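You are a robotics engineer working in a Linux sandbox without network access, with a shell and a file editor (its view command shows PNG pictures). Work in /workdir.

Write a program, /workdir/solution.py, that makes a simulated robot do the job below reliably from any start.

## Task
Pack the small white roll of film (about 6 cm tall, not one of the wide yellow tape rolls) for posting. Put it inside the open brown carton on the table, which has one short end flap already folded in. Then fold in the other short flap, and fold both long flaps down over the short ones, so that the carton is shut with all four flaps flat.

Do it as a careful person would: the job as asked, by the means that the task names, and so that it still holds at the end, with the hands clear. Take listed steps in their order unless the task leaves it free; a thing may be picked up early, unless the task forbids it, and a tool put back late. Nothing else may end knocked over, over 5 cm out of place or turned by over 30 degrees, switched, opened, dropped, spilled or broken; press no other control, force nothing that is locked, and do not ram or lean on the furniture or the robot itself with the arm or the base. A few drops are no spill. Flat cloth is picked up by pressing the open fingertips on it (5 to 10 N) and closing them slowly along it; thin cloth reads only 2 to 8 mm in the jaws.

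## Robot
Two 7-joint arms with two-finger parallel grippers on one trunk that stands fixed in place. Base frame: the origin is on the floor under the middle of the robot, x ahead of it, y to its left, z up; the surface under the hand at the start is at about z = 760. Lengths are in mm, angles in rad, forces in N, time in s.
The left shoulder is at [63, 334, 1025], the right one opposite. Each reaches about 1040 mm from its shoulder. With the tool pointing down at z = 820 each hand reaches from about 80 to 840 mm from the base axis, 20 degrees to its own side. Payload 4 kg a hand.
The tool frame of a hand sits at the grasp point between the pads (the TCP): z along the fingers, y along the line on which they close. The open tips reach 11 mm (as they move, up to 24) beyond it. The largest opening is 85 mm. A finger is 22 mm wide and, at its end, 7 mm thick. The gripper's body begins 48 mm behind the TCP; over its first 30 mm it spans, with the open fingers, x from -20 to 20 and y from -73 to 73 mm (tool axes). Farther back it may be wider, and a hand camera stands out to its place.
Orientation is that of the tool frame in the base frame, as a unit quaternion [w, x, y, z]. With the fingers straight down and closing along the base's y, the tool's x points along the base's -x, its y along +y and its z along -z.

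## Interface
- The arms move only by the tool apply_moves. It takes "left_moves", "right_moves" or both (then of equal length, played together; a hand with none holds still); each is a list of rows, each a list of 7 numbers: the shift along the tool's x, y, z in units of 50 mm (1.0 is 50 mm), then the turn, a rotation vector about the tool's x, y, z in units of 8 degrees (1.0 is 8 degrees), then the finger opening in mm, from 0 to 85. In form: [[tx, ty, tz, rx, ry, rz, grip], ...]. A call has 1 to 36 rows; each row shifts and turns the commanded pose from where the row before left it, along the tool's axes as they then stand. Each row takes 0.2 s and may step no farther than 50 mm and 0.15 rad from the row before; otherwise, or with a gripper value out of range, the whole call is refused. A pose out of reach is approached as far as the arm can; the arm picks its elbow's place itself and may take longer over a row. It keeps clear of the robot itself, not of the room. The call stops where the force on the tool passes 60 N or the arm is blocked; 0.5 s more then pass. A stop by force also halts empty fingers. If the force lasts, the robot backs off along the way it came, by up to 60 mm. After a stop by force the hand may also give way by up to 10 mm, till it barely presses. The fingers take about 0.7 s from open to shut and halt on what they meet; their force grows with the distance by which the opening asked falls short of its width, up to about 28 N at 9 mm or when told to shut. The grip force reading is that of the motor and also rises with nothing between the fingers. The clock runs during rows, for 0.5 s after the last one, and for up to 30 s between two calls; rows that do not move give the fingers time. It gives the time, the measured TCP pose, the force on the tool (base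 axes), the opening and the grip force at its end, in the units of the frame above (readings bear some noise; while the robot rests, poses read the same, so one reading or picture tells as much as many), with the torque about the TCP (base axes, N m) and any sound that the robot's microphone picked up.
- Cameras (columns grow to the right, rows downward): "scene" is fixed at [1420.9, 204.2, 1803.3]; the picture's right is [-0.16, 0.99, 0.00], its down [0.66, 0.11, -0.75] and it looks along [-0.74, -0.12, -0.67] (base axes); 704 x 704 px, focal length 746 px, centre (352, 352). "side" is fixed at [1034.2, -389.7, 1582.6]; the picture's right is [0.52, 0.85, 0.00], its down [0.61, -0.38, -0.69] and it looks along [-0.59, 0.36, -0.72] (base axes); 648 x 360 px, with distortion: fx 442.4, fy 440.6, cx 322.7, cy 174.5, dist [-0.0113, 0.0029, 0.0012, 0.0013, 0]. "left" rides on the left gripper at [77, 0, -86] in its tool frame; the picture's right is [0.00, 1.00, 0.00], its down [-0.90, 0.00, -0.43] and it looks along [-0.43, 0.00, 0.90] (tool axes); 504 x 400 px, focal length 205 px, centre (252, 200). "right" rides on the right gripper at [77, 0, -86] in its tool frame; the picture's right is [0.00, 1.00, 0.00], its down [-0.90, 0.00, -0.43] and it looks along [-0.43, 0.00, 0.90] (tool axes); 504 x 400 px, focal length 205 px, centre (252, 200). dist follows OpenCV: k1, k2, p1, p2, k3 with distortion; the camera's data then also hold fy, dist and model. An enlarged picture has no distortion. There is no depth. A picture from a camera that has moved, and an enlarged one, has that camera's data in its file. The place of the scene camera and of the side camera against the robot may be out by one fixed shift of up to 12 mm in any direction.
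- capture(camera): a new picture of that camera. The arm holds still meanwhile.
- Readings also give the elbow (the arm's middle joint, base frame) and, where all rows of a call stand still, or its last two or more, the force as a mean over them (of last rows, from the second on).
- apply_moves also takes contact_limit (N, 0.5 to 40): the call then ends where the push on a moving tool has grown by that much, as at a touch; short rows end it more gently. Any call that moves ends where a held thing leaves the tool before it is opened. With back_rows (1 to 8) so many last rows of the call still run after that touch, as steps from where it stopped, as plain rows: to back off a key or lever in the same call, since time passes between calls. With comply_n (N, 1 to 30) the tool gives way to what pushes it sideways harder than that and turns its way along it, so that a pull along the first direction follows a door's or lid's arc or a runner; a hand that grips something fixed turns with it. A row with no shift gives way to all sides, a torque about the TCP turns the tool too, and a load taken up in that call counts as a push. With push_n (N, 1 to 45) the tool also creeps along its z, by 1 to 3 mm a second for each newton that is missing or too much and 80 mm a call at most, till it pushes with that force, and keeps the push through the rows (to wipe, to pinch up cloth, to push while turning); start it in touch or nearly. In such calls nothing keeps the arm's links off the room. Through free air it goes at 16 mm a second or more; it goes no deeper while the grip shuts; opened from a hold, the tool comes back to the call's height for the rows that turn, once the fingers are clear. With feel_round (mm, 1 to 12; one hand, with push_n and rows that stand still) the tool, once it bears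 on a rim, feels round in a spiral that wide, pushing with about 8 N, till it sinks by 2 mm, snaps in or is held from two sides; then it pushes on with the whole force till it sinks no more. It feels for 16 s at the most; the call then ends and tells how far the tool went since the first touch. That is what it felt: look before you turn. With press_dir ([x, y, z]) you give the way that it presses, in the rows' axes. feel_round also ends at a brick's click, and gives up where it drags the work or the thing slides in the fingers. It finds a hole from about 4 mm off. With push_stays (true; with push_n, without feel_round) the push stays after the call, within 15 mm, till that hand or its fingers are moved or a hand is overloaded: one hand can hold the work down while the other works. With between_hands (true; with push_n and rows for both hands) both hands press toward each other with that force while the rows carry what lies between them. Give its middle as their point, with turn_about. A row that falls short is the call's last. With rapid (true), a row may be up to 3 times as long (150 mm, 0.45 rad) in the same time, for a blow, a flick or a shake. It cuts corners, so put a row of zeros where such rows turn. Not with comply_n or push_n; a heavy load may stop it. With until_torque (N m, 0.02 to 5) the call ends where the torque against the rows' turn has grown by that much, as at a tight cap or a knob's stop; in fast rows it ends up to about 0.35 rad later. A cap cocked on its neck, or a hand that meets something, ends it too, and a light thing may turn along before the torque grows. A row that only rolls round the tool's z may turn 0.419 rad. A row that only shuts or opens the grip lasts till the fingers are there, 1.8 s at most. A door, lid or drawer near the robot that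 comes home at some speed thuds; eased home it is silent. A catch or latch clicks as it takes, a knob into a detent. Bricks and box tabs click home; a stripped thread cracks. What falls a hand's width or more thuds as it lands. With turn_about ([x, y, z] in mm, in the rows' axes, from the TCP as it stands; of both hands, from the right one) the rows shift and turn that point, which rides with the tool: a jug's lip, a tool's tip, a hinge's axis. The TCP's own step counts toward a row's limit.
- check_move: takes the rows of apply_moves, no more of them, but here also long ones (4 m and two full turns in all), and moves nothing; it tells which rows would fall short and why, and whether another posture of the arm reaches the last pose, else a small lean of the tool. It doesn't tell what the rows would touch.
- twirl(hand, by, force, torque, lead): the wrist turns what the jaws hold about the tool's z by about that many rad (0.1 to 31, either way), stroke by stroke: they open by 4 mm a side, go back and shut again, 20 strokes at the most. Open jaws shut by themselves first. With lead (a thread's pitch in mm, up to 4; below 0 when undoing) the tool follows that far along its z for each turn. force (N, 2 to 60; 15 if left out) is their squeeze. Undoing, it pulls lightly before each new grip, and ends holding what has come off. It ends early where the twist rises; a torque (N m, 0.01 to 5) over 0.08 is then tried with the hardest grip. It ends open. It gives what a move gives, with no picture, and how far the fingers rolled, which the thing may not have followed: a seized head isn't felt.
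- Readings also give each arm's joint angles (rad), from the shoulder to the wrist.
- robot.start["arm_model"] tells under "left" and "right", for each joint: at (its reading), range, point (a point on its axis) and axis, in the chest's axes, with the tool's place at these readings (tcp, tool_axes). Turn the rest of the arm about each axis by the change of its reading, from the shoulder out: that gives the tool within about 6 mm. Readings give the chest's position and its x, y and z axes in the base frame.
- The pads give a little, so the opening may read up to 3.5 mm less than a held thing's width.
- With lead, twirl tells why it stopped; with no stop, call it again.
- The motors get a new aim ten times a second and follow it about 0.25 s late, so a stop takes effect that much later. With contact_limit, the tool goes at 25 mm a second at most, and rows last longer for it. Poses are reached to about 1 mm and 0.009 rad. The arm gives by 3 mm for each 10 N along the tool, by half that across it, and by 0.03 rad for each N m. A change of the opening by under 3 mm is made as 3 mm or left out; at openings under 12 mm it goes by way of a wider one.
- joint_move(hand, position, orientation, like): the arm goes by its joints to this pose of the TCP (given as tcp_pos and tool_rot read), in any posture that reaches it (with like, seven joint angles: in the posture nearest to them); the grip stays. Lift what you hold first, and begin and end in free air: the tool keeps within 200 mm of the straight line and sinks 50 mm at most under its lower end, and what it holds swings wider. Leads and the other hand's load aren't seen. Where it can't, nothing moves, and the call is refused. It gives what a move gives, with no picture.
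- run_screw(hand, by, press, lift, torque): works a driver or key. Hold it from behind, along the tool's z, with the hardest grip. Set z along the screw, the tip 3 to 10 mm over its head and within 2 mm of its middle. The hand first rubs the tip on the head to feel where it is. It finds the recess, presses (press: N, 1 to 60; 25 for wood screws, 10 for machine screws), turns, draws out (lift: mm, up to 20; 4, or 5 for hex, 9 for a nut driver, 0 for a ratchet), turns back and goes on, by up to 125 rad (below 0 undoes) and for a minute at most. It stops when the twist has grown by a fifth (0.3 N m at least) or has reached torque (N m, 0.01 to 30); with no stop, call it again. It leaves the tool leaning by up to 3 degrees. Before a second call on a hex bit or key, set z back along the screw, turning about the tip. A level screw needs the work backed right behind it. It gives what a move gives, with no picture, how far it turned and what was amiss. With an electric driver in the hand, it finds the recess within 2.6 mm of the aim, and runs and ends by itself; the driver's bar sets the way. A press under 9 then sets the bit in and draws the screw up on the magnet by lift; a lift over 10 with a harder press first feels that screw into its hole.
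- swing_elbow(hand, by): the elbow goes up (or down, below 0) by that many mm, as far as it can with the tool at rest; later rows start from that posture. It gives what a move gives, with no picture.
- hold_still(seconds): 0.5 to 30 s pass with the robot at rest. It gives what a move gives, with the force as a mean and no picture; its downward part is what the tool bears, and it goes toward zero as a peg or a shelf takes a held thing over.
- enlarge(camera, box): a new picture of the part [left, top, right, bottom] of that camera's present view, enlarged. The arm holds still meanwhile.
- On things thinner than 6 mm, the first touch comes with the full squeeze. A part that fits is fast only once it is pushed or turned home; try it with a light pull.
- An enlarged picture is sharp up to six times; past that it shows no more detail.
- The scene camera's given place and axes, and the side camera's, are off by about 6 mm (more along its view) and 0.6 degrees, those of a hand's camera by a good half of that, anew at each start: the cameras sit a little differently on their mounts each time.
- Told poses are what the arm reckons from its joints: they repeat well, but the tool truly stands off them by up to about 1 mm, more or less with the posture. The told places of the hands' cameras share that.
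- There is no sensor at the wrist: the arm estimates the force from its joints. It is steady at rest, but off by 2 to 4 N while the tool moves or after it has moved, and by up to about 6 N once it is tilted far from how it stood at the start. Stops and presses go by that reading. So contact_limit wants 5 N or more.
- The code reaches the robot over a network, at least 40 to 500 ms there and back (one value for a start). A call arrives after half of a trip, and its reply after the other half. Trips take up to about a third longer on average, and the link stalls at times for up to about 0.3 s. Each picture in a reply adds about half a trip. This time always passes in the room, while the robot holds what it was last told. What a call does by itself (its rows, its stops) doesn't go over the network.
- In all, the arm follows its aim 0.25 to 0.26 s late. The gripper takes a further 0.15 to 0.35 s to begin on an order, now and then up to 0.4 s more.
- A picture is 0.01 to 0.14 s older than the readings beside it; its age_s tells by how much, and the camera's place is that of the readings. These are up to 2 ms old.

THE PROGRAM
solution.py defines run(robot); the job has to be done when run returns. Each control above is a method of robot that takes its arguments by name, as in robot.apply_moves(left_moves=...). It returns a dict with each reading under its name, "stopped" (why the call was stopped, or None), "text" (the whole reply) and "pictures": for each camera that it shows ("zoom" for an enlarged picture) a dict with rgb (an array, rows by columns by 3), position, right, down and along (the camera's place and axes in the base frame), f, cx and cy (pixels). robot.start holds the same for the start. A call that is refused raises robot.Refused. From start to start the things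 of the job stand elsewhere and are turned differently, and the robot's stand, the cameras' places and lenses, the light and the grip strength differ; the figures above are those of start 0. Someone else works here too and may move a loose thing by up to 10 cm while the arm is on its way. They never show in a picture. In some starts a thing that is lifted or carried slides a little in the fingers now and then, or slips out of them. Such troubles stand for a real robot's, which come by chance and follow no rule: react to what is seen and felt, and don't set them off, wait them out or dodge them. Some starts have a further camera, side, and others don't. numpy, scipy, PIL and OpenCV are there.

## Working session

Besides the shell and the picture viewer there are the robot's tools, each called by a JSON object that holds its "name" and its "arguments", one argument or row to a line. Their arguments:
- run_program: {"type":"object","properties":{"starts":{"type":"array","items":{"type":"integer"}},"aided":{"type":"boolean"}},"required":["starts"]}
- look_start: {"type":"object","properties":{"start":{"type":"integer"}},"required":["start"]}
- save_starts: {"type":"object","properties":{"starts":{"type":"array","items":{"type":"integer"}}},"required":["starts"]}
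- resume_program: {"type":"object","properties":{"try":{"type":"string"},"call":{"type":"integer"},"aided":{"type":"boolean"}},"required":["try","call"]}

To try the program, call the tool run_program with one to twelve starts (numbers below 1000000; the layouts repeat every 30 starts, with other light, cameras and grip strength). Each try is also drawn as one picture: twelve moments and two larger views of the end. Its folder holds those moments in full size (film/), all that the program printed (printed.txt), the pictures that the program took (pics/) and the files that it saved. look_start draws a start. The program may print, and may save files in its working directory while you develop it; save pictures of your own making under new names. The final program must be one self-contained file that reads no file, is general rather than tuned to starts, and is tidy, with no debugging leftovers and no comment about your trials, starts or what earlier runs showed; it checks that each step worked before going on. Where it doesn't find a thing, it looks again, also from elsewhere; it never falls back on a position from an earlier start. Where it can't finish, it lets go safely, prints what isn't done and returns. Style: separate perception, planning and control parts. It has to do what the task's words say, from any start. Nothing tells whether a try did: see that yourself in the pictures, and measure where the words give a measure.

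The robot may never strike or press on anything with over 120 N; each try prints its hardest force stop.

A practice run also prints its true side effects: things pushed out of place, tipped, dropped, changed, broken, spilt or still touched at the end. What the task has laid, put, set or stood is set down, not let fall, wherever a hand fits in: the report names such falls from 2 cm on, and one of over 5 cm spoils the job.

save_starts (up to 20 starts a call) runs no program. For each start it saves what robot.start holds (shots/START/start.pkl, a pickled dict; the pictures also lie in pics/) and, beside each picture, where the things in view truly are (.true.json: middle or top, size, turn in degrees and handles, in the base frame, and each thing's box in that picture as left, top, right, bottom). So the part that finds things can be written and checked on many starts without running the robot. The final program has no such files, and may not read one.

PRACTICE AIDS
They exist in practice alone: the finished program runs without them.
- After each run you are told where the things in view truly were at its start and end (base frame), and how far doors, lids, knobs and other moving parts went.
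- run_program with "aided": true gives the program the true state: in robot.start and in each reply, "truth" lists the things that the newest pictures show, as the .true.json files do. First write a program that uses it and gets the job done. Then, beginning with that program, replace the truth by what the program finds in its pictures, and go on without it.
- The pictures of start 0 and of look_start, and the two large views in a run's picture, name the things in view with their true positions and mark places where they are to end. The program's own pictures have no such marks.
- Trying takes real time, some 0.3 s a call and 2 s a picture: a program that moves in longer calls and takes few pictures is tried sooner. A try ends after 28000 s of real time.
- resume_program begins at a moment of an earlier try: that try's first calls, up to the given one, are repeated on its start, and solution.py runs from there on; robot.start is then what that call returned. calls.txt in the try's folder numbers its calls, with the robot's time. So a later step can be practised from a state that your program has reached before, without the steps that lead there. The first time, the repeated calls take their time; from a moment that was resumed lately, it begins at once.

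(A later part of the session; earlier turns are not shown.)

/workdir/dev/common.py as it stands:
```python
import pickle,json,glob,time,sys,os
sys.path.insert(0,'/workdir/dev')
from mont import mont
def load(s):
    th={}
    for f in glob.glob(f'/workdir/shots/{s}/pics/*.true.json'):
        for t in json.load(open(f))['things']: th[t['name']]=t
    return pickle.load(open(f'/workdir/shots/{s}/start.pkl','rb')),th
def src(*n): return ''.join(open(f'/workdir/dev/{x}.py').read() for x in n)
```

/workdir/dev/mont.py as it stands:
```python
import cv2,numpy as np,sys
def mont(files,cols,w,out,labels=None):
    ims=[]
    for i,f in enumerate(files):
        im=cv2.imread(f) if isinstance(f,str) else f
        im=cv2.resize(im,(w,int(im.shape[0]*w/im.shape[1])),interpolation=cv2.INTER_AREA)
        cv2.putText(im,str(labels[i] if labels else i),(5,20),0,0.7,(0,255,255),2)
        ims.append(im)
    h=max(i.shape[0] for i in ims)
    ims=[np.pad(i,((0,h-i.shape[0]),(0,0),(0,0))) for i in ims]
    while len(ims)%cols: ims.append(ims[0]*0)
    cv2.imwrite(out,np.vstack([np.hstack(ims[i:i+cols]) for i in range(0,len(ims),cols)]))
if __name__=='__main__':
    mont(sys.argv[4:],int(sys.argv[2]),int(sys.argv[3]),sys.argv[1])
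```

{"name": "run_program", "arguments": {
  "starts": [2,4,8,9,10,11,13,14,15,16,25,28],
  "aided": true
}}

```text
start 2: the program ran to its end; ended at 161 s after 77 calls; force stops 0; side effects: none; picture: runs/006_start2/film.png
truly, at the start (base frame, mm): white film roll middle [778.0, 315.0, 792.0], turned -90.0 degrees; mailer carton middle [517.0, -249.0, 796.0], turned 139.0 degrees; mailer carton left flap middle [638.0, -353.0, 893.0], turned to 7.0 degrees (shut -90.0, open 60.0); mailer carton front flap middle [601.0, -152.0, 897.0], turned to 6.0 degrees (shut -90.0, open 60.0); mailer carton back flap middle [434.0, -345.0, 898.0], turned to 4.0 degrees (shut -90.0, open 60.0); dispatch pad middle [470.0, 30.0, 764.0], turned -94.0 degrees; shipping label middle [605.0, 15.0, 761.0], its own corners [[564.0, -48.0, 761.0], [640.0, -52.0, 761.0], [646.0, 78.0, 761.0], [570.0, 82.0, 761.0]], 100% lying open; mat grip pack middle [563.0, 201.0, 776.0], turned -93.0 degrees; mailer carton right flap middle [448.0, -190.0, 832.0], turned to -90.0 degrees (shut -90.0, open 60.0); mat grip pack middle [559.0, 201.0, 768.0], turned -93.0 degrees; black divider board middle [572.0, 297.0, 835.0], turned -112.0 degrees; mat grip pack middle [561.0, 246.0, 776.0], turned -93.0 degrees; amber parcel tape middle [418.0, 229.0, 782.0], turned -90.0 degrees; mat grip pack middle [569.0, 245.0, 768.0], turned -93.0 degrees; black grip box middle [597.0, 267.0, 797.0], turned -93.0 degrees; orange crayon marker middle [659.0, 256.0, 774.0], turned 177.0 degrees
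truly, at the end (base frame, mm): white film roll middle [541.0, -269.0, 797.0], turned 74.0 degrees; mailer carton middle [517.0, -249.0, 796.0], turned 139.0 degrees; mailer carton left flap middle [586.0, -309.0, 832.0], turned to -90.0 degrees (shut -90.0, open 60.0); mailer carton front flap middle [557.0, -203.0, 837.0], turned to -90.0 degrees (shut -90.0, open 60.0); mailer carton back flap middle [477.0, -296.0, 837.0], turned to -90.0 degrees (shut -90.0, open 60.0)
truly, parts that move: mailer carton left flap turns from -90 (shut) to 60 (open) degrees: 7 at the start, -90 to 7 on the way, -90 at the end; mailer carton front flap turns from -90 (shut) to 60 (open) degrees: 6 at the start, -90 to 6.1 on the way, -90 at the end; mailer carton back flap turns from -90 (shut) to 60 (open) degrees: 4 at the start, -90 to 4 on the way, -90 at the end; mailer carton right flap turns from -90 (shut) to 60 (open) degrees: -90 at the start, -90 to -90 on the way, -90 at the end

start 4: the program ran to its end; ended at 141 s after 78 calls; force stops 0; side effects: none; picture: runs/006_start4/film.png
truly, at the start (base frame, mm): white film roll middle [778.0, 315.0, 792.0], turned -90.0 degrees; mailer carton middle [483.0, -303.0, 796.0], turned -114.0 degrees; mailer carton left flap middle [548.0, -158.0, 893.0], turned to 7.0 degrees (shut -90.0, open 60.0); mailer carton front flap middle [366.0, -250.0, 897.0], turned to 6.0 degrees (shut -90.0, open 60.0); mailer carton back flap middle [598.0, -355.0, 898.0], turned to 4.0 degrees (shut -90.0, open 60.0); mailer carton right flap middle [446.0, -386.0, 832.0], turned to -90.0 degrees (shut -90.0, open 60.0); shipping label middle [605.0, 15.0, 761.0], its own corners [[564.0, -48.0, 761.0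], [640.0, -52.0, 761.0], [646.0, 78.0, 761.0], [570.0, 82.0, 761.0]], 100% lying open; dispatch pad middle [470.0, 30.0, 764.0], turned -94.0 degrees; mat grip pack middle [563.0, 201.0, 776.0], turned -93.0 degrees; mat grip pack middle [561.0, 246.0, 776.0], turned -93.0 degrees; black divider board middle [572.0, 297.0, 835.0], turned -112.0 degrees; amber parcel tape middle [418.0, 229.0, 782.0], turned -90.0 degrees; mat grip pack middle [569.0, 245.0, 768.0], turned -93.0 degrees; black grip box middle [597.0, 267.0, 797.0], turned -93.0 degrees; orange crayon marker middle [659.0, 256.0, 774.0], turned 177.0 degrees; mat grip pack middle [571.0, 290.0, 776.0], turned -93.0 degrees
truly, at the end (base frame, mm): white film roll middle [473.0, -266.0, 797.0], turned -167.0 degrees; mailer carton middle [483.0, -303.0, 796.0], turned -114.0 degrees; mailer carton left flap middle [520.0, -220.0, 832.0], turned to -90.0 degrees (shut -90.0, open 60.0); mailer carton front flap middle [427.0, -278.0, 837.0], turned to -90.0 degrees (shut -90.0, open 60.0); mailer carton back flap middle [539.0, -328.0, 837.0], turned to -90.0 degrees (shut -90.0, open 60.0); mailer carton right flap middle [446.0, -386.0, 832.0], turned to -90.0 degrees (shut -90.0, open 60.0)
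truly, parts that move: mailer carton left flap turns from -90 (shut) to 60 (open) degrees: 7 at the start, -90 to 7 on the way, -90 at the end; mailer carton front flap turns from -90 (shut) to 60 (open) degrees: 6 at the start, -90 to 6 on the way, -90 at the end; mailer carton back flap turns from -90 (shut) to 60 (open) degrees: 4 at the start, -90 to 4 on the way, -90 at the end; mailer carton right flap turns from -90 (shut) to 60 (open) degrees: -90 at the start, -90 to -90 on the way, -90 at the end; stapler arm turns from 0 (shut) to 9 (open) degrees: -0 at the start, -0 to -0 on the way, -0 at the end

start 8: the program ran to its end; ended at 163 s after 77 calls; force stops 0; side effects: none; picture: runs/006_start8/film.png
truly, at the start (base frame, mm): white film roll middle [828.0, 315.0, 792.0], turned -90.0 degrees; mailer carton middle [595.0, -491.0, 796.0], turned -20.0 degrees; mailer carton left flap middle [445.0, -436.0, 893.0], turned to 7.0 degrees (shut -90.0, open 60.0); mailer carton front flap middle [550.0, -611.0, 897.0], turned to 6.0 degrees (shut -90.0, open 60.0); mailer carton back flap middle [639.0, -373.0, 898.0], turned to 4.0 degrees (shut -90.0, open 60.0); dispatch pad middle [520.0, 30.0, 764.0], turned -94.0 degrees; mailer carton right flap middle [680.0, -523.0, 832.0], turned to -90.0 degrees (shut -90.0, open 60.0); shipping label middle [655.0, 15.0, 761.0], its own corners [[614.0, -48.0, 761.0], [690.0, -52.0, 761.0], [696.0, 78.0, 761.0], [620.0, 82.0, 761.0]], 100% lying open
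truly, at the end (base frame, mm): white film roll middle [543.0, -472.0, 797.0], turned -152.0 degrees; mailer carton middle [595.0, -491.0, 796.0], turned -20.0 degrees; mailer carton left flap middle [510.0, -459.0, 832.0], turned to -90.0 degrees (shut -90.0, open 60.0); mailer carton front flap middle [574.0, -549.0, 837.0], turned to -90.0 degrees (shut -90.0, open 60.0); mailer carton back flap middle [616.0, -434.0, 837.0], turned to -90.0 degrees (shut -90.0, open 60.0)
truly, parts that move: mailer carton left flap turns from -90 (shut) to 60 (open) degrees: 7 at the start, -90 to 7 on the way, -90 at the end; mailer carton front flap turns from -90 (shut) to 60 (open) degrees: 6 at the start, -90 to 6 on the way, -90 at the end; mailer carton back flap turns from -90 (shut) to 60 (open) degrees: 4 at the start, -90 to 4 on the way, -90 at the end; mailer carton right flap turns from -90 (shut) to 60 (open) degrees: -90 at the start, -90 to -90 on the way, -90 at the end; stapler arm turns from 0 (shut) to 9 (open) degrees: -0 at the start, -0 to -0 on the way, -0 at the end

start 9: the program ran to its end; ended at 129 s after 77 calls; force stops 0; side effects: none; picture: runs/006_start9/film.png
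truly, at the start (base frame, mm): white film roll middle [778.0, 315.0, 792.0], turned -90.0 degrees; mailer carton middle [536.0, -285.0, 796.0], turned -157.0 degrees; mailer carton left flap middle [683.0, -224.0, 893.0], turned to 7.0 degrees (shut -90.0, open 60.0); mailer carton front flap middle [487.0, -167.0, 897.0], turned to 6.0 degrees (shut -90.0, open 60.0); mailer carton back flap middle [584.0, -402.0, 898.0], turned to 4.0 degrees (shut -90.0, open 60.0); mailer carton right flap middle [452.0, -320.0, 832.0], turned to -90.0 degrees (shut -90.0, open 60.0); dispatch pad middle [470.0, 30.0, 764.0], turned -94.0 degrees; shipping label middle [605.0, 15.0, 761.0], its own corners [[564.0, -48.0, 761.0], [640.0, -52.0, 761.0], [646.0, 78.0, 761.0], [570.0, 82.0, 761.0]], 100% lying open; mat grip pack middle [563.0, 201.0, 776.0], turned -93.0 degrees; black divider board middle [572.0, 297.0, 835.0], turned -112.0 degrees; mat grip pack middle [559.0, 201.0, 768.0], turned -93.0 degrees; mat grip pack middle [561.0, 246.0, 776.0], turned -93.0 degrees; amber parcel tape middle [418.0, 229.0, 782.0], turned -90.0 degrees; mat grip pack middle [569.0, 245.0, 768.0], turned -93.0 degrees; black grip box middle [597.0, 267.0, 797.0], turned -93.0 degrees; orange crayon marker middle [659.0, 256.0, 774.0], turned 177.0 degrees
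truly, at the end (base frame, mm): white film roll middle [564.0, -274.0, 797.0], turned -122.0 degrees; mailer carton middle [536.0, -285.0, 796.0], turned -157.0 degrees; mailer carton left flap middle [620.0, -250.0, 832.0], turned to -90.0 degrees (shut -90.0, open 60.0); mailer carton front flap middle [512.0, -228.0, 837.0], turned to -90.0 degrees (shut -90.0, open 60.0); mailer carton back flap middle [560.0, -342.0, 837.0], turned to -90.0 degrees (shut -90.0, open 60.0)
truly, parts that move: mailer carton left flap turns from -90 (shut) to 60 (open) degrees: 7 at the start, -90 to 7 on the way, -90 at the end; mailer carton front flap turns from -90 (shut) to 60 (open) degrees: 6 at the start, -90 to 6 on the way, -90 at the end; mailer carton back flap turns from -90 (shut) to 60 (open) degrees: 4 at the start, -90 to 4 on the way, -90 at the end; mailer carton right flap turns from -90 (shut) to 60 (open) degrees: -90 at the start, -90 to -90 on the way, -90 at the end; stapler arm turns from 0 (shut) to 9 (open) degrees: -0 at the start, -0 to -0 on the way, -0 at the end

start 10: the program ran to its end; ended at 154 s after 78 calls; force stops 0; side effects: none; picture: runs/006_start10/film.png
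truly, at the start (base frame, mm): white film roll middle [828.0, 215.0, 792.0], turned -90.0 degrees; mailer carton middle [503.0, -357.0, 796.0], turned -93.0 degrees; mailer carton left flap middle [512.0, -198.0, 893.0], turned to 7.0 degrees (shut -90.0, open 60.0); mailer carton front flap middle [375.0, -349.0, 897.0], turned to 6.0 degrees (shut -90.0, open 60.0); mailer carton back flap middle [629.0, -364.0, 898.0], turned to 4.0 degrees (shut -90.0, open 60.0); mailer carton right flap middle [498.0, -448.0, 832.0], turned to -90.0 degrees (shut -90.0, open 60.0); yellow parcel tape middle [486.0, 234.0, 784.0], turned -90.0 degrees; white ballpoint pen middle [532.0, 291.0, 766.0], turned -93.0 degrees; black divider board middle [622.0, 197.0, 835.0], turned -111.0 degrees; mat grip pack middle [619.0, 235.0, 776.0], turned -93.0 degrees; amber parcel tape middle [468.0, 129.0, 782.0], turned -90.0 degrees
truly, at the end (base frame, mm): white film roll middle [506.0, -302.0, 794.0], turned 109.0 degrees; mailer carton middle [503.0, -357.0, 796.0], turned -93.0 degrees; mailer carton left flap middle [508.0, -266.0, 832.0], turned to -90.0 degrees (shut -90.0, open 60.0); mailer carton front flap middle [442.0, -353.0, 837.0], turned to -90.0 degrees (shut -90.0, open 60.0); mailer carton back flap middle [564.0, -361.0, 837.0], turned to -90.0 degrees (shut -90.0, open 60.0); mailer carton right flap middle [498.0, -448.0, 832.0], turned to -90.0 degrees (shut -90.0, open 60.0)
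truly, parts that move: mailer carton left flap turns from -90 (shut) to 60 (open) degrees: 7 at the start, -90 to 7 on the way, -90 at the end; mailer carton front flap turns from -90 (shut) to 60 (open) degrees: 6 at the start, -90 to 6 on the way, -90 at the end; mailer carton back flap turns from -90 (shut) to 60 (open) degrees: 4 at the start, -90 to 4 on the way, -90 at the end; mailer carton right flap turns from -90 (shut) to 60 (open) degrees: -90 at the start, -90 to -90 on the way, -90 at the end

start 11: the program ran to its end; ended at 182 s after 119 calls; force stops 0; side effects: none; picture: runs/006_start11/film.png
truly, at the start (base frame, mm): white film roll middle [828.0, 265.0, 792.0], turned -90.0 degrees; mailer carton middle [508.0, -500.0, 796.0], turned 94.0 degrees; mailer carton left flap middle [519.0, -659.0, 893.0], turned to 7.0 degrees (shut -90.0, open 60.0); mailer carton front flap middle [636.0, -491.0, 897.0], turned to 6.0 degrees (shut -90.0, open 60.0); mailer carton back flap middle [382.0, -508.0, 898.0], turned to 4.0 degrees (shut -90.0, open 60.0); mailer carton right flap middle [502.0, -409.0, 832.0], turned to -90.0 degrees (shut -90.0, open 60.0); dispatch pad middle [520.0, -20.0, 764.0], turned -94.0 degrees; amber parcel tape middle [468.0, 179.0, 782.0], turned -90.0 degrees; shipping label middle [655.0, -35.0, 761.0], its own corners [[614.0, -98.0, 761.0], [690.0, -102.0, 761.0], [696.0, 28.0, 761.0], [620.0, 32.0, 761.0]], 100% lying open
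truly, at the end (base frame, mm): white film roll middle [511.0, -556.0, 797.0], turned -63.0 degrees; mailer carton middle [508.0, -500.0, 796.0], turned 94.0 degrees; mailer carton left flap middle [514.0, -591.0, 832.0], turned to -90.0 degrees (shut -90.0, open 60.0); mailer carton front flap middle [569.0, -496.0, 837.0], turned to -90.0 degrees (shut -90.0, open 60.0); mailer carton back flap middle [447.0, -504.0, 837.0], turned to -90.0 degrees (shut -90.0, open 60.0)
truly, parts that move: mailer carton left flap turns from -90 (shut) to 60 (open) degrees: 7 at the start, -90 to 7 on the way, -90 at the end; mailer carton front flap turns from -90 (shut) to 60 (open) degrees: 6 at the start, -90 to 6 on the way, -90 at the end; mailer carton back flap turns from -90 (shut) to 60 (open) degrees: 4 at the start, -90 to 4 on the way, -90 at the end; mailer carton right flap turns from -90 (shut) to 60 (open) degrees: -90 at the start, -90 to -90 on the way, -90 at the end

start 13: the program ran to its end; ended at 134 s after 77 calls; force stops 0; side effects: none; picture: runs/006_start13/film.png
truly, at the start (base frame, mm): white film roll middle [678.0, 415.0, 792.0], turned -90.0 degrees; mailer carton middle [512.0, -316.0, 796.0], turned 53.0 degrees; mailer carton left flap middle [417.0, -444.0, 893.0], turned to 7.0 degrees (shut -90.0, open 60.0); mailer carton front flap middle [615.0, -393.0, 897.0], turned to 6.0 degrees (shut -90.0, open 60.0); mailer carton back flap middle [411.0, -241.0, 898.0], turned to 4.0 degrees (shut -90.0, open 60.0); mailer carton right flap middle [566.0, -243.0, 832.0], turned to -90.0 degrees (shut -90.0, open 60.0); dispatch pad middle [370.0, 130.0, 764.0], turned -94.0 degrees
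truly, at the end (base frame, mm): white film roll middle [480.0, -359.0, 797.0], turned -128.0 degrees; mailer carton middle [512.0, -316.0, 796.0], turned 53.0 degrees; mailer carton left flap middle [458.0, -389.0, 832.0], turned to -90.0 degrees (shut -90.0, open 60.0); mailer carton front flap middle [561.0, -353.0, 837.0], turned to -90.0 degrees (shut -90.0, open 60.0); mailer carton back flap middle [463.0, -279.0, 837.0], turned to -90.0 degrees (shut -90.0, open 60.0); yellow parcel tape middle [336.0, 434.0, 784.0], turned -90.0 degrees; white ballpoint pen middle [382.0, 491.0, 766.0], turned -93.0 degrees; black divider board middle [472.0, 397.0, 835.0], turned -111.0 degrees
truly, parts that move: mailer carton left flap turns from -90 (shut) to 60 (open) degrees: 7 at the start, -90 to 7 on the way, -90 at the end; mailer carton front flap turns from -90 (shut) to 60 (open) degrees: 6 at the start, -90 to 6 on the way, -90 at the end; mailer carton back flap turns from -90 (shut) to 60 (open) degrees: 4 at the start, -90 to 4 on the way, -90 at the end; mailer carton right flap turns from -90 (shut) to 60 (open) degrees: -90 at the start, -90 to -90 on the way, -90 at the end; stapler arm turns from 0 (shut) to 9 (open) degrees: -0 at the start, -0 to -0 on the way, -0 at the end; parcel scale tare button slides from 0 (shut) to 2 (open) mm: -0 at the start, -0 to -0 on the way, -0 at the end

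start 14: the program ran to its end; ended at 141 s after 77 calls; force stops 0; side effects: none; picture: runs/006_start14/film.png
truly, at the start (base frame, mm): white film roll middle [828.0, 265.0, 792.0], turned -90.0 degrees; mailer carton middle [559.0, -505.0, 796.0], turned 26.0 degrees; mailer carton left flap middle [416.0, -575.0, 893.0], turned to 7.0 degrees (shut -90.0, open 60.0); mailer carton front flap middle [616.0, -620.0, 897.0], turned to 6.0 degrees (shut -90.0, open 60.0); mailer carton back flap middle [503.0, -392.0, 898.0], turned to 4.0 degrees (shut -90.0, open 60.0); mailer carton right flap middle [641.0, -465.0, 832.0], turned to -90.0 degrees (shut -90.0, open 60.0); dispatch pad middle [520.0, -20.0, 764.0], turned -94.0 degrees; amber parcel tape middle [468.0, 179.0, 782.0], turned -90.0 degrees
truly, at the end (base frame, mm): white film roll middle [510.0, -529.0, 797.0], turned -119.0 degrees; mailer carton middle [559.0, -505.0, 796.0], turned 26.0 degrees; mailer carton left flap middle [477.0, -545.0, 832.0], turned to -90.0 degrees (shut -90.0, open 60.0); mailer carton front flap middle [586.0, -560.0, 837.0], turned to -90.0 degrees (shut -90.0, open 60.0); mailer carton back flap middle [532.0, -450.0, 837.0], turned to -90.0 degrees (shut -90.0, open 60.0)
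truly, parts that move: mailer carton left flap turns from -90 (shut) to 60 (open) degrees: 7 at the start, -90 to 7 on the way, -90 at the end; mailer carton front flap turns from -90 (shut) to 60 (open) degrees: 6 at the start, -90 to 6 on the way, -90 at the end; mailer carton back flap turns from -90 (shut) to 60 (open) degrees: 4 at the start, -90 to 4 on the way, -90 at the end; mailer carton right flap turns from -90 (shut) to 60 (open) degrees: -90 at the start, -90 to -90 on the way, -90 at the end; stapler arm turns from 0 (shut) to 9 (open) degrees: -0 at the start, -0 to -0 on the way, -0 at the end

start 15: the program ran to its end; ended at 150 s after 77 calls; force stops 0; side effects: none; picture: runs/006_start15/film.png
truly, at the start (base frame, mm): white film roll middle [778.0, 215.0, 792.0], turned -90.0 degrees; mailer carton middle [541.0, -548.0, 796.0], turned 42.0 degrees; mailer carton left flap middle [423.0, -655.0, 893.0], turned to 7.0 degrees (shut -90.0, open 60.0); mailer carton front flap middle [627.0, -643.0, 897.0], turned to 6.0 degrees (shut -90.0, open 60.0); mailer carton back flap middle [456.0, -454.0, 898.0], turned to 4.0 degrees (shut -90.0, open 60.0); mailer carton right flap middle [608.0, -487.0, 832.0], turned to -90.0 degrees (shut -90.0, open 60.0); dispatch pad middle [470.0, -70.0, 764.0], turned -94.0 degrees; shipping label middle [605.0, -85.0, 761.0], its own corners [[564.0, -148.0, 761.0], [640.0, -152.0, 761.0], [646.0, -22.0, 761.0], [570.0, -18.0, 761.0]], 100% lying open; mat grip pack middle [563.0, 101.0, 776.0], turned -93.0 degrees; black divider board middle [572.0, 197.0, 835.0], turned -111.0 degrees; mat grip pack middle [559.0, 101.0, 768.0], turned -93.0 degrees; mat grip pack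 middle [561.0, 146.0, 776.0], turned -93.0 degrees; amber parcel tape middle [418.0, 129.0, 782.0], turned -90.0 degrees; mat grip pack middle [569.0, 145.0, 768.0], turned -93.0 degrees; black grip box middle [597.0, 167.0, 797.0], turned -93.0 degrees; orange crayon marker middle [659.0, 156.0, 774.0], turned 177.0 degrees
truly, at the end (base frame, mm): white film roll middle [501.0, -584.0, 797.0], turned -117.0 degrees; mailer carton middle [541.0, -548.0, 796.0], turned 42.0 degrees; mailer carton left flap middle [474.0, -609.0, 832.0], turned to -90.0 degrees (shut -90.0, open 60.0); mailer carton front flap middle [582.0, -594.0, 837.0], turned to -90.0 degrees (shut -90.0, open 60.0); mailer carton back flap middle [500.0, -502.0, 837.0], turned to -90.0 degrees (shut -90.0, open 60.0)
truly, parts that move: mailer carton left flap turns from -90 (shut) to 60 (open) degrees: 7 at the start, -90 to 7 on the way, -90 at the end; mailer carton front flap turns from -90 (shut) to 60 (open) degrees: 6 at the start, -90 to 6.1 on the way, -90 at the end; mailer carton back flap turns from -90 (shut) to 60 (open) degrees: 4 at the start, -90 to 4 on the way, -90 at the end; mailer carton right flap turns from -90 (shut) to 60 (open) degrees: -90 at the start, -90 to -90 on the way, -90 at the end; stapler arm turns from 0 (shut) to 9 (open) degrees: -0 at the start, -0 to -0 on the way, -0 at the end; parcel scale tare button slides from 0 (shut) to 2 (open) mm: -0 at the start, -0 to -0 on the way, -0 at the end

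start 16: the program ran to its end; ended at 136 s after 78 calls; force stops 0; side effects: none; picture: runs/006_start16/film.png
truly, at the start (base frame, mm): white film roll middle [688.0, 394.0, 792.0], turned 90.0 degrees; mailer carton middle [538.0, -339.0, 796.0], turned -82.0 degrees; mailer carton left flap middle [514.0, -181.0, 893.0], turned to 7.0 degrees (shut -90.0, open 60.0); mailer carton front flap middle [411.0, -358.0, 897.0], turned to 6.0 degrees (shut -90.0, open 60.0); mailer carton back flap middle [663.0, -320.0, 898.0], turned to 4.0 degrees (shut -90.0, open 60.0); black divider board middle [472.0, 397.0, 835.0], turned -112.0 degrees; mat grip pack middle [470.0, 434.0, 776.0], turned -93.0 degrees; white ballpoint pen middle [533.0, 472.0, 766.0], turned -91.0 degrees; mat grip pack middle [471.0, 390.0, 776.0], turned -93.0 degrees; black grip box middle [497.0, 367.0, 797.0], turned -93.0 degrees; mailer carton right flap middle [551.0, -429.0, 832.0], turned to -90.0 degrees (shut -90.0, open 60.0); small white box middle [627.0, 443.0, 774.0], turned -94.0 degrees; mat grip pack middle [461.0, 346.0, 776.0], turned -93.0 degrees; orange crayon marker middle [559.0, 356.0, 774.0], turned 177.0 degrees; white ballpoint pen middle [383.0, 491.0, 766.0], turned -93.0 degrees; mat grip pack middle [469.0, 345.0, 768.0], turned -93.0 degrees
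truly, at the end (base frame, mm): white film roll middle [530.0, -285.0, 797.0], turned -70.0 degrees; mailer carton middle [538.0, -339.0, 796.0], turned -82.0 degrees; mailer carton left flap middle [525.0, -249.0, 832.0], turned to -90.0 degrees (shut -90.0, open 60.0); mailer carton front flap middle [477.0, -348.0, 837.0], turned to -90.0 degrees (shut -90.0, open 60.0); mailer carton back flap middle [599.0, -330.0, 837.0], turned to -90.0 degrees (shut -90.0, open 60.0); yellow parcel tape middle [336.0, 434.0, 784.0], turned -90.0 degrees; black divider board middle [472.0, 397.0, 835.0], turned -112.0 degrees
truly, parts that move: mailer carton left flap turns from -90 (shut) to 60 (open) degrees: 7 at the start, -90 to 7 on the way, -90 at the end; mailer carton front flap turns from -90 (shut) to 60 (open) degrees: 6 at the start, -90 to 6 on the way, -90 at the end; mailer carton back flap turns from -90 (shut) to 60 (open) degrees: 4 at the start, -90 to 4 on the way, -90 at the end; mailer carton right flap turns from -90 (shut) to 60 (open) degrees: -90 at the start, -90 to -90 on the way, -90 at the end; stapler arm turns from 0 (shut) to 9 (open) degrees: -0 at the start, -0 to -0 on the way, -0 at the end

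start 25: the program ran to its end; ended at 147 s after 77 calls; force stops 0; side effects: none; picture: runs/006_start25/film.png
truly, at the start (base frame, mm): white film roll middle [778.0, 315.0, 792.0], turned -90.0 degrees; mailer carton middle [650.0, -279.0, 796.0], turned -65.0 degrees; mailer carton left flap middle [584.0, -134.0, 893.0], turned to 7.0 degrees (shut -90.0, open 60.0); mailer carton front flap middle [533.0, -333.0, 897.0], turned to 6.0 degrees (shut -90.0, open 60.0); mailer carton back flap middle [765.0, -227.0, 898.0], turned to 4.0 degrees (shut -90.0, open 60.0); dispatch pad middle [470.0, 30.0, 764.0], turned -94.0 degrees; shipping label middle [605.0, 15.0, 761.0], its own corners [[564.0, -48.0, 761.0], [640.0, -52.0, 761.0], [646.0, 78.0, 761.0], [570.0, 82.0, 761.0]], 100% lying open; mat grip pack middle [563.0, 201.0, 776.0], turned -93.0 degrees; black divider board middle [572.0, 297.0, 835.0], turned -112.0 degrees; mat grip pack middle [559.0, 201.0, 768.0], turned -93.0 degrees; mat grip pack middle [561.0, 246.0, 776.0], turned -93.0 degrees; amber parcel tape middle [418.0, 229.0, 782.0], turned -90.0 degrees; mat grip pack middle [569.0, 245.0, 768.0], turned -93.0 degrees; black grip box middle [597.0, 267.0, 797.0], turned -93.0 degrees; orange crayon marker middle [659.0, 256.0, 774.0], turned 177.0 degrees; mat grip pack middle [571.0, 290.0, 776.0], turned -93.0 degrees
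truly, at the end (base frame, mm): white film roll middle [627.0, -227.0, 797.0], turned 146.0 degrees; mailer carton middle [650.0, -279.0, 796.0], turned -65.0 degrees; mailer carton left flap middle [612.0, -196.0, 832.0], turned to -90.0 degrees (shut -90.0, open 60.0); mailer carton front flap middle [594.0, -305.0, 837.0], turned to -90.0 degrees (shut -90.0, open 60.0); mailer carton back flap middle [706.0, -254.0, 837.0], turned to -90.0 degrees (shut -90.0, open 60.0)
truly, parts that move: mailer carton left flap turns from -90 (shut) to 60 (open) degrees: 7 at the start, -90 to 7 on the way, -90 at the end; mailer carton front flap turns from -90 (shut) to 60 (open) degrees: 6 at the start, -90 to 6 on the way, -90 at the end; mailer carton back flap turns from -90 (shut) to 60 (open) degrees: 4 at the start, -90 to 4 on the way, -90 at the end; mailer carton right flap turns from -90 (shut) to 60 (open) degrees: -90 at the start, -90 to -90 on the way, -90 at the end; stapler arm turns from 0 (shut) to 9 (open) degrees: -0 at the start, -0 to -0 on the way, -0 at the end

start 28: the program ran to its end; ended at 137 s after 78 calls; force stops 0; side effects: none; picture: runs/006_start28/film.png
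truly, at the start (base frame, mm): white film roll middle [778.0, 315.0, 792.0], turned -90.0 degrees; mailer carton middle [635.0, -366.0, 796.0], turned -128.0 degrees; mailer carton left flap middle [733.0, -240.0, 893.0], turned to 7.0 degrees (shut -90.0, open 60.0); mailer carton front flap middle [534.0, -287.0, 897.0], turned to 6.0 degrees (shut -90.0, open 60.0); mailer carton back flap middle [734.0, -444.0, 898.0], turned to 4.0 degrees (shut -90.0, open 60.0); mailer carton right flap middle [579.0, -438.0, 832.0], turned to -90.0 degrees (shut -90.0, open 60.0); black divider board middle [572.0, 297.0, 835.0], turned -111.0 degrees; white ballpoint pen middle [482.0, 391.0, 766.0], turned -93.0 degrees; yellow parcel tape middle [436.0, 334.0, 784.0], turned -90.0 degrees; mat grip pack middle [569.0, 335.0, 776.0], turned -93.0 degrees; white ballpoint pen middle [632.0, 373.0, 766.0], turned -91.0 degrees; mat grip pack middle [571.0, 290.0, 776.0], turned -93.0 degrees; black grip box middle [597.0, 267.0, 797.0], turned -93.0 degrees; mat grip pack middle [561.0, 246.0, 776.0], turned -93.0 degrees; mat grip pack middle [569.0, 245.0, 768.0], turned -93.0 degrees; grey doormat middle [668.0, 707.0, 775.0], its own corners [[284.0, 1001.0, 730.0], [280.0, 483.0, 731.0], [1063.0, 426.0, 778.0], [1079.0, 911.0, 778.0]], 100% lying open
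truly, at the end (base frame, mm): white film roll middle [653.0, -342.0, 797.0], turned -151.0 degrees; mailer carton middle [635.0, -366.0, 796.0], turned -128.0 degrees; mailer carton left flap middle [691.0, -294.0, 832.0], turned to -90.0 degrees (shut -90.0, open 60.0); mailer carton front flap middle [587.0, -328.0, 837.0], turned to -90.0 degrees (shut -90.0, open 60.0); mailer carton back flap middle [684.0, -404.0, 837.0], turned to -90.0 degrees (shut -90.0, open 60.0)
truly, parts that move: mailer carton left flap turns from -90 (shut) to 60 (open) degrees: 7 at the start, -90 to 7 on the way, -90 at the end; mailer carton front flap turns from -90 (shut) to 60 (open) degrees: 6 at the start, -90 to 6 on the way, -90 at the end; mailer carton back flap turns from -90 (shut) to 60 (open) degrees: 4 at the start, -90 to 4 on the way, -90 at the end; mailer carton right flap turns from -90 (shut) to 60 (open) degrees: -90 at the start, -90 to -90 on the way, -90 at the end; stapler arm turns from 0 (shut) to 9 (open) degrees: -0 at the start, -0 to -0 on the way, -0 at the end
```

```bash
cd /workdir; grep -c "MOVED\|LOST" runs/006_*/log.txt | tr '\n' ' '; echo; grep -v ROLL runs/006_start11/log.txt | sed -n '8,18p;28,62p' | cut -c1-150; echo; grep -v ROLL runs/006_start10/log.txt | sed -n '9,16p;24,34p' | cut -c1-150; for s in 2 4 8 9 10 11 13 14 15 16 25 28; do grep "w 0.0.*stopped" runs/006_start$s/log.txt | awk '{printf "%s %s; ", $7, ($0 ~ /thud/ ? "thud":"-")}'; echo; done
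```

```text
runs/006_start10/log.txt:1 runs/006_start11/log.txt:2 runs/006_start13/log.txt:0 runs/006_start14/log.txt:0 runs/006_start15/log.txt:0 runs/006_start16/log.txt:0 runs/006_start2/log.txt:0 runs/006_start25/log.txt:0 runs/006_start28/log.txt:0 runs/006_start4/log.txt:0 runs/006_start8/log.txt:0 runs/006_start9/log.txt:0 
  12 apply 28.9 left [827.8, 264.5, 862.1] w 85.0 0.0 | ([828.0, 265.0, 792.0], 0) None 
  14 apply 32.0 left [827.8, 265.1, 806.4] w 85.0 0.1 | ([828.0, 265.0, 792.0], 0) None 
  16 apply 33.6 left [828.0, 264.7, 806.8] w 57.7 44.8 | ([828.0, 265.0, 792.0], 0) None 
  18 apply 35.1 left [827.6, 265.2, 907.0] w 57.7 44.8 | ([828.0, 265.0, 892.0], 0) None 
  19 apply 38.7 left [670.3, -140.3, 905.2] w 57.7 45.0 | ([671.0, -140.0, 890.0], 1) None 
  21 apply 40.1 left [670.0, -140.6, 831.6] w 57.7 45.3 | ([670.0, -141.0, 817.0], 0) None 
  22 apply 43.0 left [670.7, -140.3, 806.2] w 57.7 45.1 | ([671.0, -141.0, 791.0], 0) stopped in row 12 (left hand): the force on the tool changed by 
  23 apply 44.5 left [670.1, -139.6, 806.1] w 76.8 0.1 | ([670.0, -140.0, 791.0], 0) None 
  24 apply 45.9 left [669.8, -140.3, 905.8] w 76.8 0.0 | ([670.0, -140.0, 791.0], 0) None 
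  26 apply 47.7 left [670.5, -140.8, 1079.5] w 76.8 0.0 | ([670.0, -140.0, 791.0], 0) None 
  28 joint 52.4 left [284.1, 612.1, 1180.0] w 76.8 0.1 | ([670.0, -140.0, 791.0], 0) None 
  47 apply 73.7 right [670.2, -139.6, 1053.4] w 84.6 0.0 | ([671.0, -169.0, 791.0], 0) None 
  48 apply 74.4 right [670.6, -139.7, 1064.8] w 84.6 0.1 | ([671.0, -169.0, 791.0], 0) None 
  49 joint 78.2 right [283.9, -612.7, 1180.1] w 84.6 0.0 | ([671.0, -169.0, 791.0], 0) None 
  52 apply 79.7 right [283.9, -612.6, 1180.1] w 84.6 0.0 | ([671.0, -169.0, 791.0], 0) None 
  53 joint 83.5 right [622.7, -181.7, 1075.9] w 84.6 0.0 | ([671.0, -169.0, 791.0], 0) None 
  54 apply 84.8 right [670.9, -169.9, 976.9] w 84.6 0.0 | ([671.0, -169.0, 791.0], 0) None 
  56 apply 86.3 right [671.5, -168.5, 859.9] w 84.6 0.0 | ([671.0, -169.0, 791.0], 0) None 
  58 apply 89.1 right [669.5, -169.0, 805.7] w 84.6 0.1 | ([671.0, -169.0, 791.0], 0) None 
  60 apply 90.8 right [669.5, -169.3, 806.7] w 57.7 44.9 | ([671.0, -168.0, 791.0], 0) None 
  62 apply 93.4 right [670.6, -169.3, 1039.0] w 57.3 0.7 | ([672.0, -168.0, 1016.0], 0) None 
  63 apply 94.2 right [662.6, -191.5, 1040.0] w 40.6 0.1 | ([672.0, -168.0, 791.0], 0) stopped in row 1 (right hand): the held thing left the tool; th
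LOST
  67 apply 98.9 right [662.3, -191.7, 1080.1] w 40.6 0.0 | ([672.0, -168.0, 791.0], 0) None 
  69 apply 100.6 right [662.2, -191.7, 1080.0] w 84.6 0.0 | ([672.0, -168.0, 791.0], 0) None 
  70 joint 104.1 right [283.0, -612.1, 1180.4] w 84.6 0.1 | ([672.0, -168.0, 791.0], 0) None 
  73 apply 105.6 right [283.8, -612.0, 1180.2] w 84.6 0.1 | ([672.0, -168.0, 791.0], 0) None 
  74 joint 109.3 right [623.1, -180.5, 1075.9] w 84.6 0.1 | ([672.0, -168.0, 791.0], 0) None 
  75 apply 110.8 right [671.5, -168.6, 976.1] w 84.6 0.0 | ([672.0, -168.0, 791.0], 0) None 
  77 apply 112.5 right [672.4, -168.1, 860.4] w 84.6 0.0 | ([672.0, -168.0, 791.0], 0) None 
  79 apply 115.3 right [672.7, -167.3, 806.5] w 84.6 0.1 | ([672.0, -168.0, 791.0], 0) None 
  81 apply 117.0 right [672.9, -167.6, 807.4] w 58.1 44.5 | ([672.0, -167.0, 791.0], 0) None 
  83 apply 119.5 right [670.0, -168.3, 1039.8] w 58.1 44.9 | ([669.0, -167.0, 1024.0], 0) None 
  84 apply 122.9 right [510.8, -553.0, 1040.3] w 58.1 44.6 | ([510.0, -553.0, 1024.0], 0) None 
  86 apply 124.9 right [511.9, -555.4, 837.6] w 57.7 45.3 | ([512.0, -555.0, 821.0], 0) None 
  87 apply 127.7 right [511.5, -556.0, 813.2] w 57.7 44.3 | ([511.0, -556.0, 797.0], 0) stopped in row 11 (right hand): the force on the tool changed 
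  88 apply 129.0 right [511.5, -556.0, 813.2] w 76.0 0.1 | ([511.0, -556.0, 797.0], 0) None 
  89 apply 130.4 right [511.9, -555.6, 913.3] w 76.0 0.1 | ([511.0, -556.0, 797.0], 0) None 
  91 apply 132.2 right [512.1, -555.4, 1080.7] w 76.0 0.1 | ([511.0, -556.0, 797.0], 0) None 
  93 apply 134.1 right [512.5, -555.8, 1080.4] w 0.0 35.5 | ([511.0, -556.0, 797.0], 0) None 
  94 joint 138.2 right [523.5, -726.5, 1080.2] w 0.0 35.4 | ([511.0, -556.0, 797.0], 0) None 
  95 apply 139.8 right [523.8, -726.1, 958.0] w 0.0 34.9 | ([511.0, -556.0, 797.0], 0) None 
  96 apply 143.1 right [511.1, -560.8, 866.4] w 0.0 35.9 | ([511.0, -556.0, 797.0], 0) None 
  97 apply 146.9 right [512.0, -562.2, 857.5] w 0.0 35.2 | ([511.0, -556.0, 797.0], 0) stopped in row 16 (right hand): the force on the tool changed b
  98 apply 149.0 right [511.2, -561.4, 1080.3] w 0.0 35.3 | ([511.0, -556.0, 797.0], 0) None 
  99 joint 150.9 right [461.2, -482.2, 1126.3] w 0.0 35.6 | ([511.0, -556.0, 797.0], 0) None 

  14 apply 36.7 left [828.0, 214.5, 807.0] w 85.0 0.0 | ([828.0, 215.0, 792.0], 0) None 
  16 apply 39.5 left [828.3, 214.6, 808.2] w 57.3 44.5 | ([828.0, 214.0, 792.0], 0) None 
  18 apply 41.5 left [827.8, 214.6, 905.8] w 57.3 44.8 | ([828.0, 215.0, 889.0], 0) None 
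  19 apply 44.9 left [670.4, -118.7, 908.8] w 56.6 44.3 | ([670.0, -118.0, 891.0], 2) None 
  21 apply 46.7 left [671.1, -121.7, 838.4] w 56.6 44.6 | ([677.0, -133.0, 791.0], 1) None 
  22 apply 47.7 left [670.9, -122.1, 838.5] w 56.6 45.2 | ([676.0, -133.0, 792.0], 1) None 
LOST
  25 apply 53.7 left [671.0, -120.0, 943.9] w 40.2 0.1 | ([629.0, -78.0, 789.0], 90) stopped in row 5 (left hand): the held thing left the tool; the c
  38 apply 75.6 right [628.6, -78.0, 791.8] w 85.0 0.0 | ([629.0, -78.0, 789.0], 90) None 
  40 apply 77.9 right [628.8, -78.0, 792.4] w 62.0 44.7 | ([629.0, -78.0, 789.0], 90) None 
  42 apply 81.1 right [629.1, -77.9, 1039.7] w 62.0 44.6 | ([629.0, -78.0, 1036.0], 90) None 
  43 apply 85.5 right [506.9, -302.3, 1040.9] w 62.0 45.1 | ([507.0, -303.0, 1037.0], 90) None 
  45 apply 88.4 right [506.3, -302.6, 822.1] w 62.0 45.0 | ([507.0, -303.0, 818.0], 90) None 
  46 apply 91.3 right [505.2, -301.9, 798.1] w 62.0 45.1 | ([506.0, -302.0, 794.0], 90) stopped in row 11 (right hand): the force on the tool changed 
  47 apply 92.7 right [505.3, -301.8, 798.1] w 76.8 0.1 | ([506.0, -302.0, 794.0], 90) None 
  48 apply 94.4 right [504.3, -301.4, 898.3] w 76.8 0.0 | ([506.0, -302.0, 794.0], 90) None 
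  50 apply 97.1 right [505.5, -301.8, 1080.8] w 76.8 0.1 | ([506.0, -302.0, 794.0], 90) None 
  52 apply 99.6 right [505.4, -301.7, 1080.1] w 0.0 24.3 | ([506.0, -302.0, 794.0], 90) None 
  53 joint 103.5 right [514.8, -132.6, 1080.2] w 0.0 24.0 | ([506.0, -302.0, 794.0], 90) None 
857.4] -; 862.4] thud; 862.3] thud; 
857.8] thud; 862.5] -; 862.5] thud; 
858.7] thud; 863.6] -; 863.5] thud; 
860.2] thud; 862.8] thud; 863.0] thud; 
857.8] -; 863.5] thud; 862.4] -; 
857.5] thud; 862.1] -; 863.5] thud; 
858.2] -; 862.7] thud; 862.8] thud; 
857.8] -; 862.4] thud; 864.6] thud; 
857.7] thud; 862.5] thud; 864.5] thud; 
857.8] -; 863.7] thud; 862.6] thud; 
856.5] thud; 863.9] -; 861.4] thud; 
859.9] thud; 864.8] thud; 862.5] thud; 
```

```bash
cd /workdir; grep -v ROLL runs/006_start11/log.txt | sed -n '22,28p' | cut -c1-200; grep "^  2[1-5] " runs/006_start10/log.txt | cut -c1-250; cat >> dev/common.py <<'E'
import cv2,numpy as np
def data(run):
    D=pickle.load(open(f'/workdir/runs/{run}/data.pkl','rb'))
    for d in D: d['pic']['rgb']=cv2.imdecode(d['pic']['rgb'],1)
    return D
E
cd dev; python3 - <<'E'
from common import *
D=[d for d in data('006_start10') if d['tag'] in('hover','pre','around','held','over','lost0','lost','released','released2')]
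mont([d['pic']['rgb'][...,::-1].copy() for d in D],5,400,'a.png',[f"{d['n']} {d['tag']}" for d in D])
E
```

```text
  35 apply 60.7 right [670.8, -140.2, 860.7] w 85.0 0.1 | ([670.0, -140.0, 791.0], 0) None 
  37 apply 63.6 right [669.4, -140.1, 805.3] w 85.0 0.1 | ([670.0, -140.0, 791.0], 0) None 
  39 apply 65.3 right [669.6, -140.3, 805.8] w 58.1 44.5 | ([670.0, -139.0, 791.0], 0) None 
  41 apply 66.9 right [670.2, -139.6, 934.2] w 40.6 0.2 | ([671.0, -169.0, 791.0], 0) stopped in row 5 (right hand): the held thing left the tool; the commanded pose is now the 
LOST
  45 apply 72.0 right [669.8, -138.9, 1053.3] w 40.6 0.0 | ([671.0, -169.0, 791.0], 0) None 
  47 apply 73.7 right [670.2, -139.6, 1053.4] w 84.6 0.0 | ([671.0, -169.0, 791.0], 0) None 
  21 apply 46.7 left [671.1, -121.7, 838.4] w 56.6 44.6 | ([677.0, -133.0, 791.0], 1) None 
  22 apply 47.7 left [670.9, -122.1, 838.5] w 56.6 45.2 | ([676.0, -133.0, 792.0], 1) None 
  25 apply 53.7 left [671.0, -120.0, 943.9] w 40.2 0.1 | ([629.0, -78.0, 789.0], 90) stopped in row 5 (left hand): the held thing left the tool; the commanded pose is now the  
```

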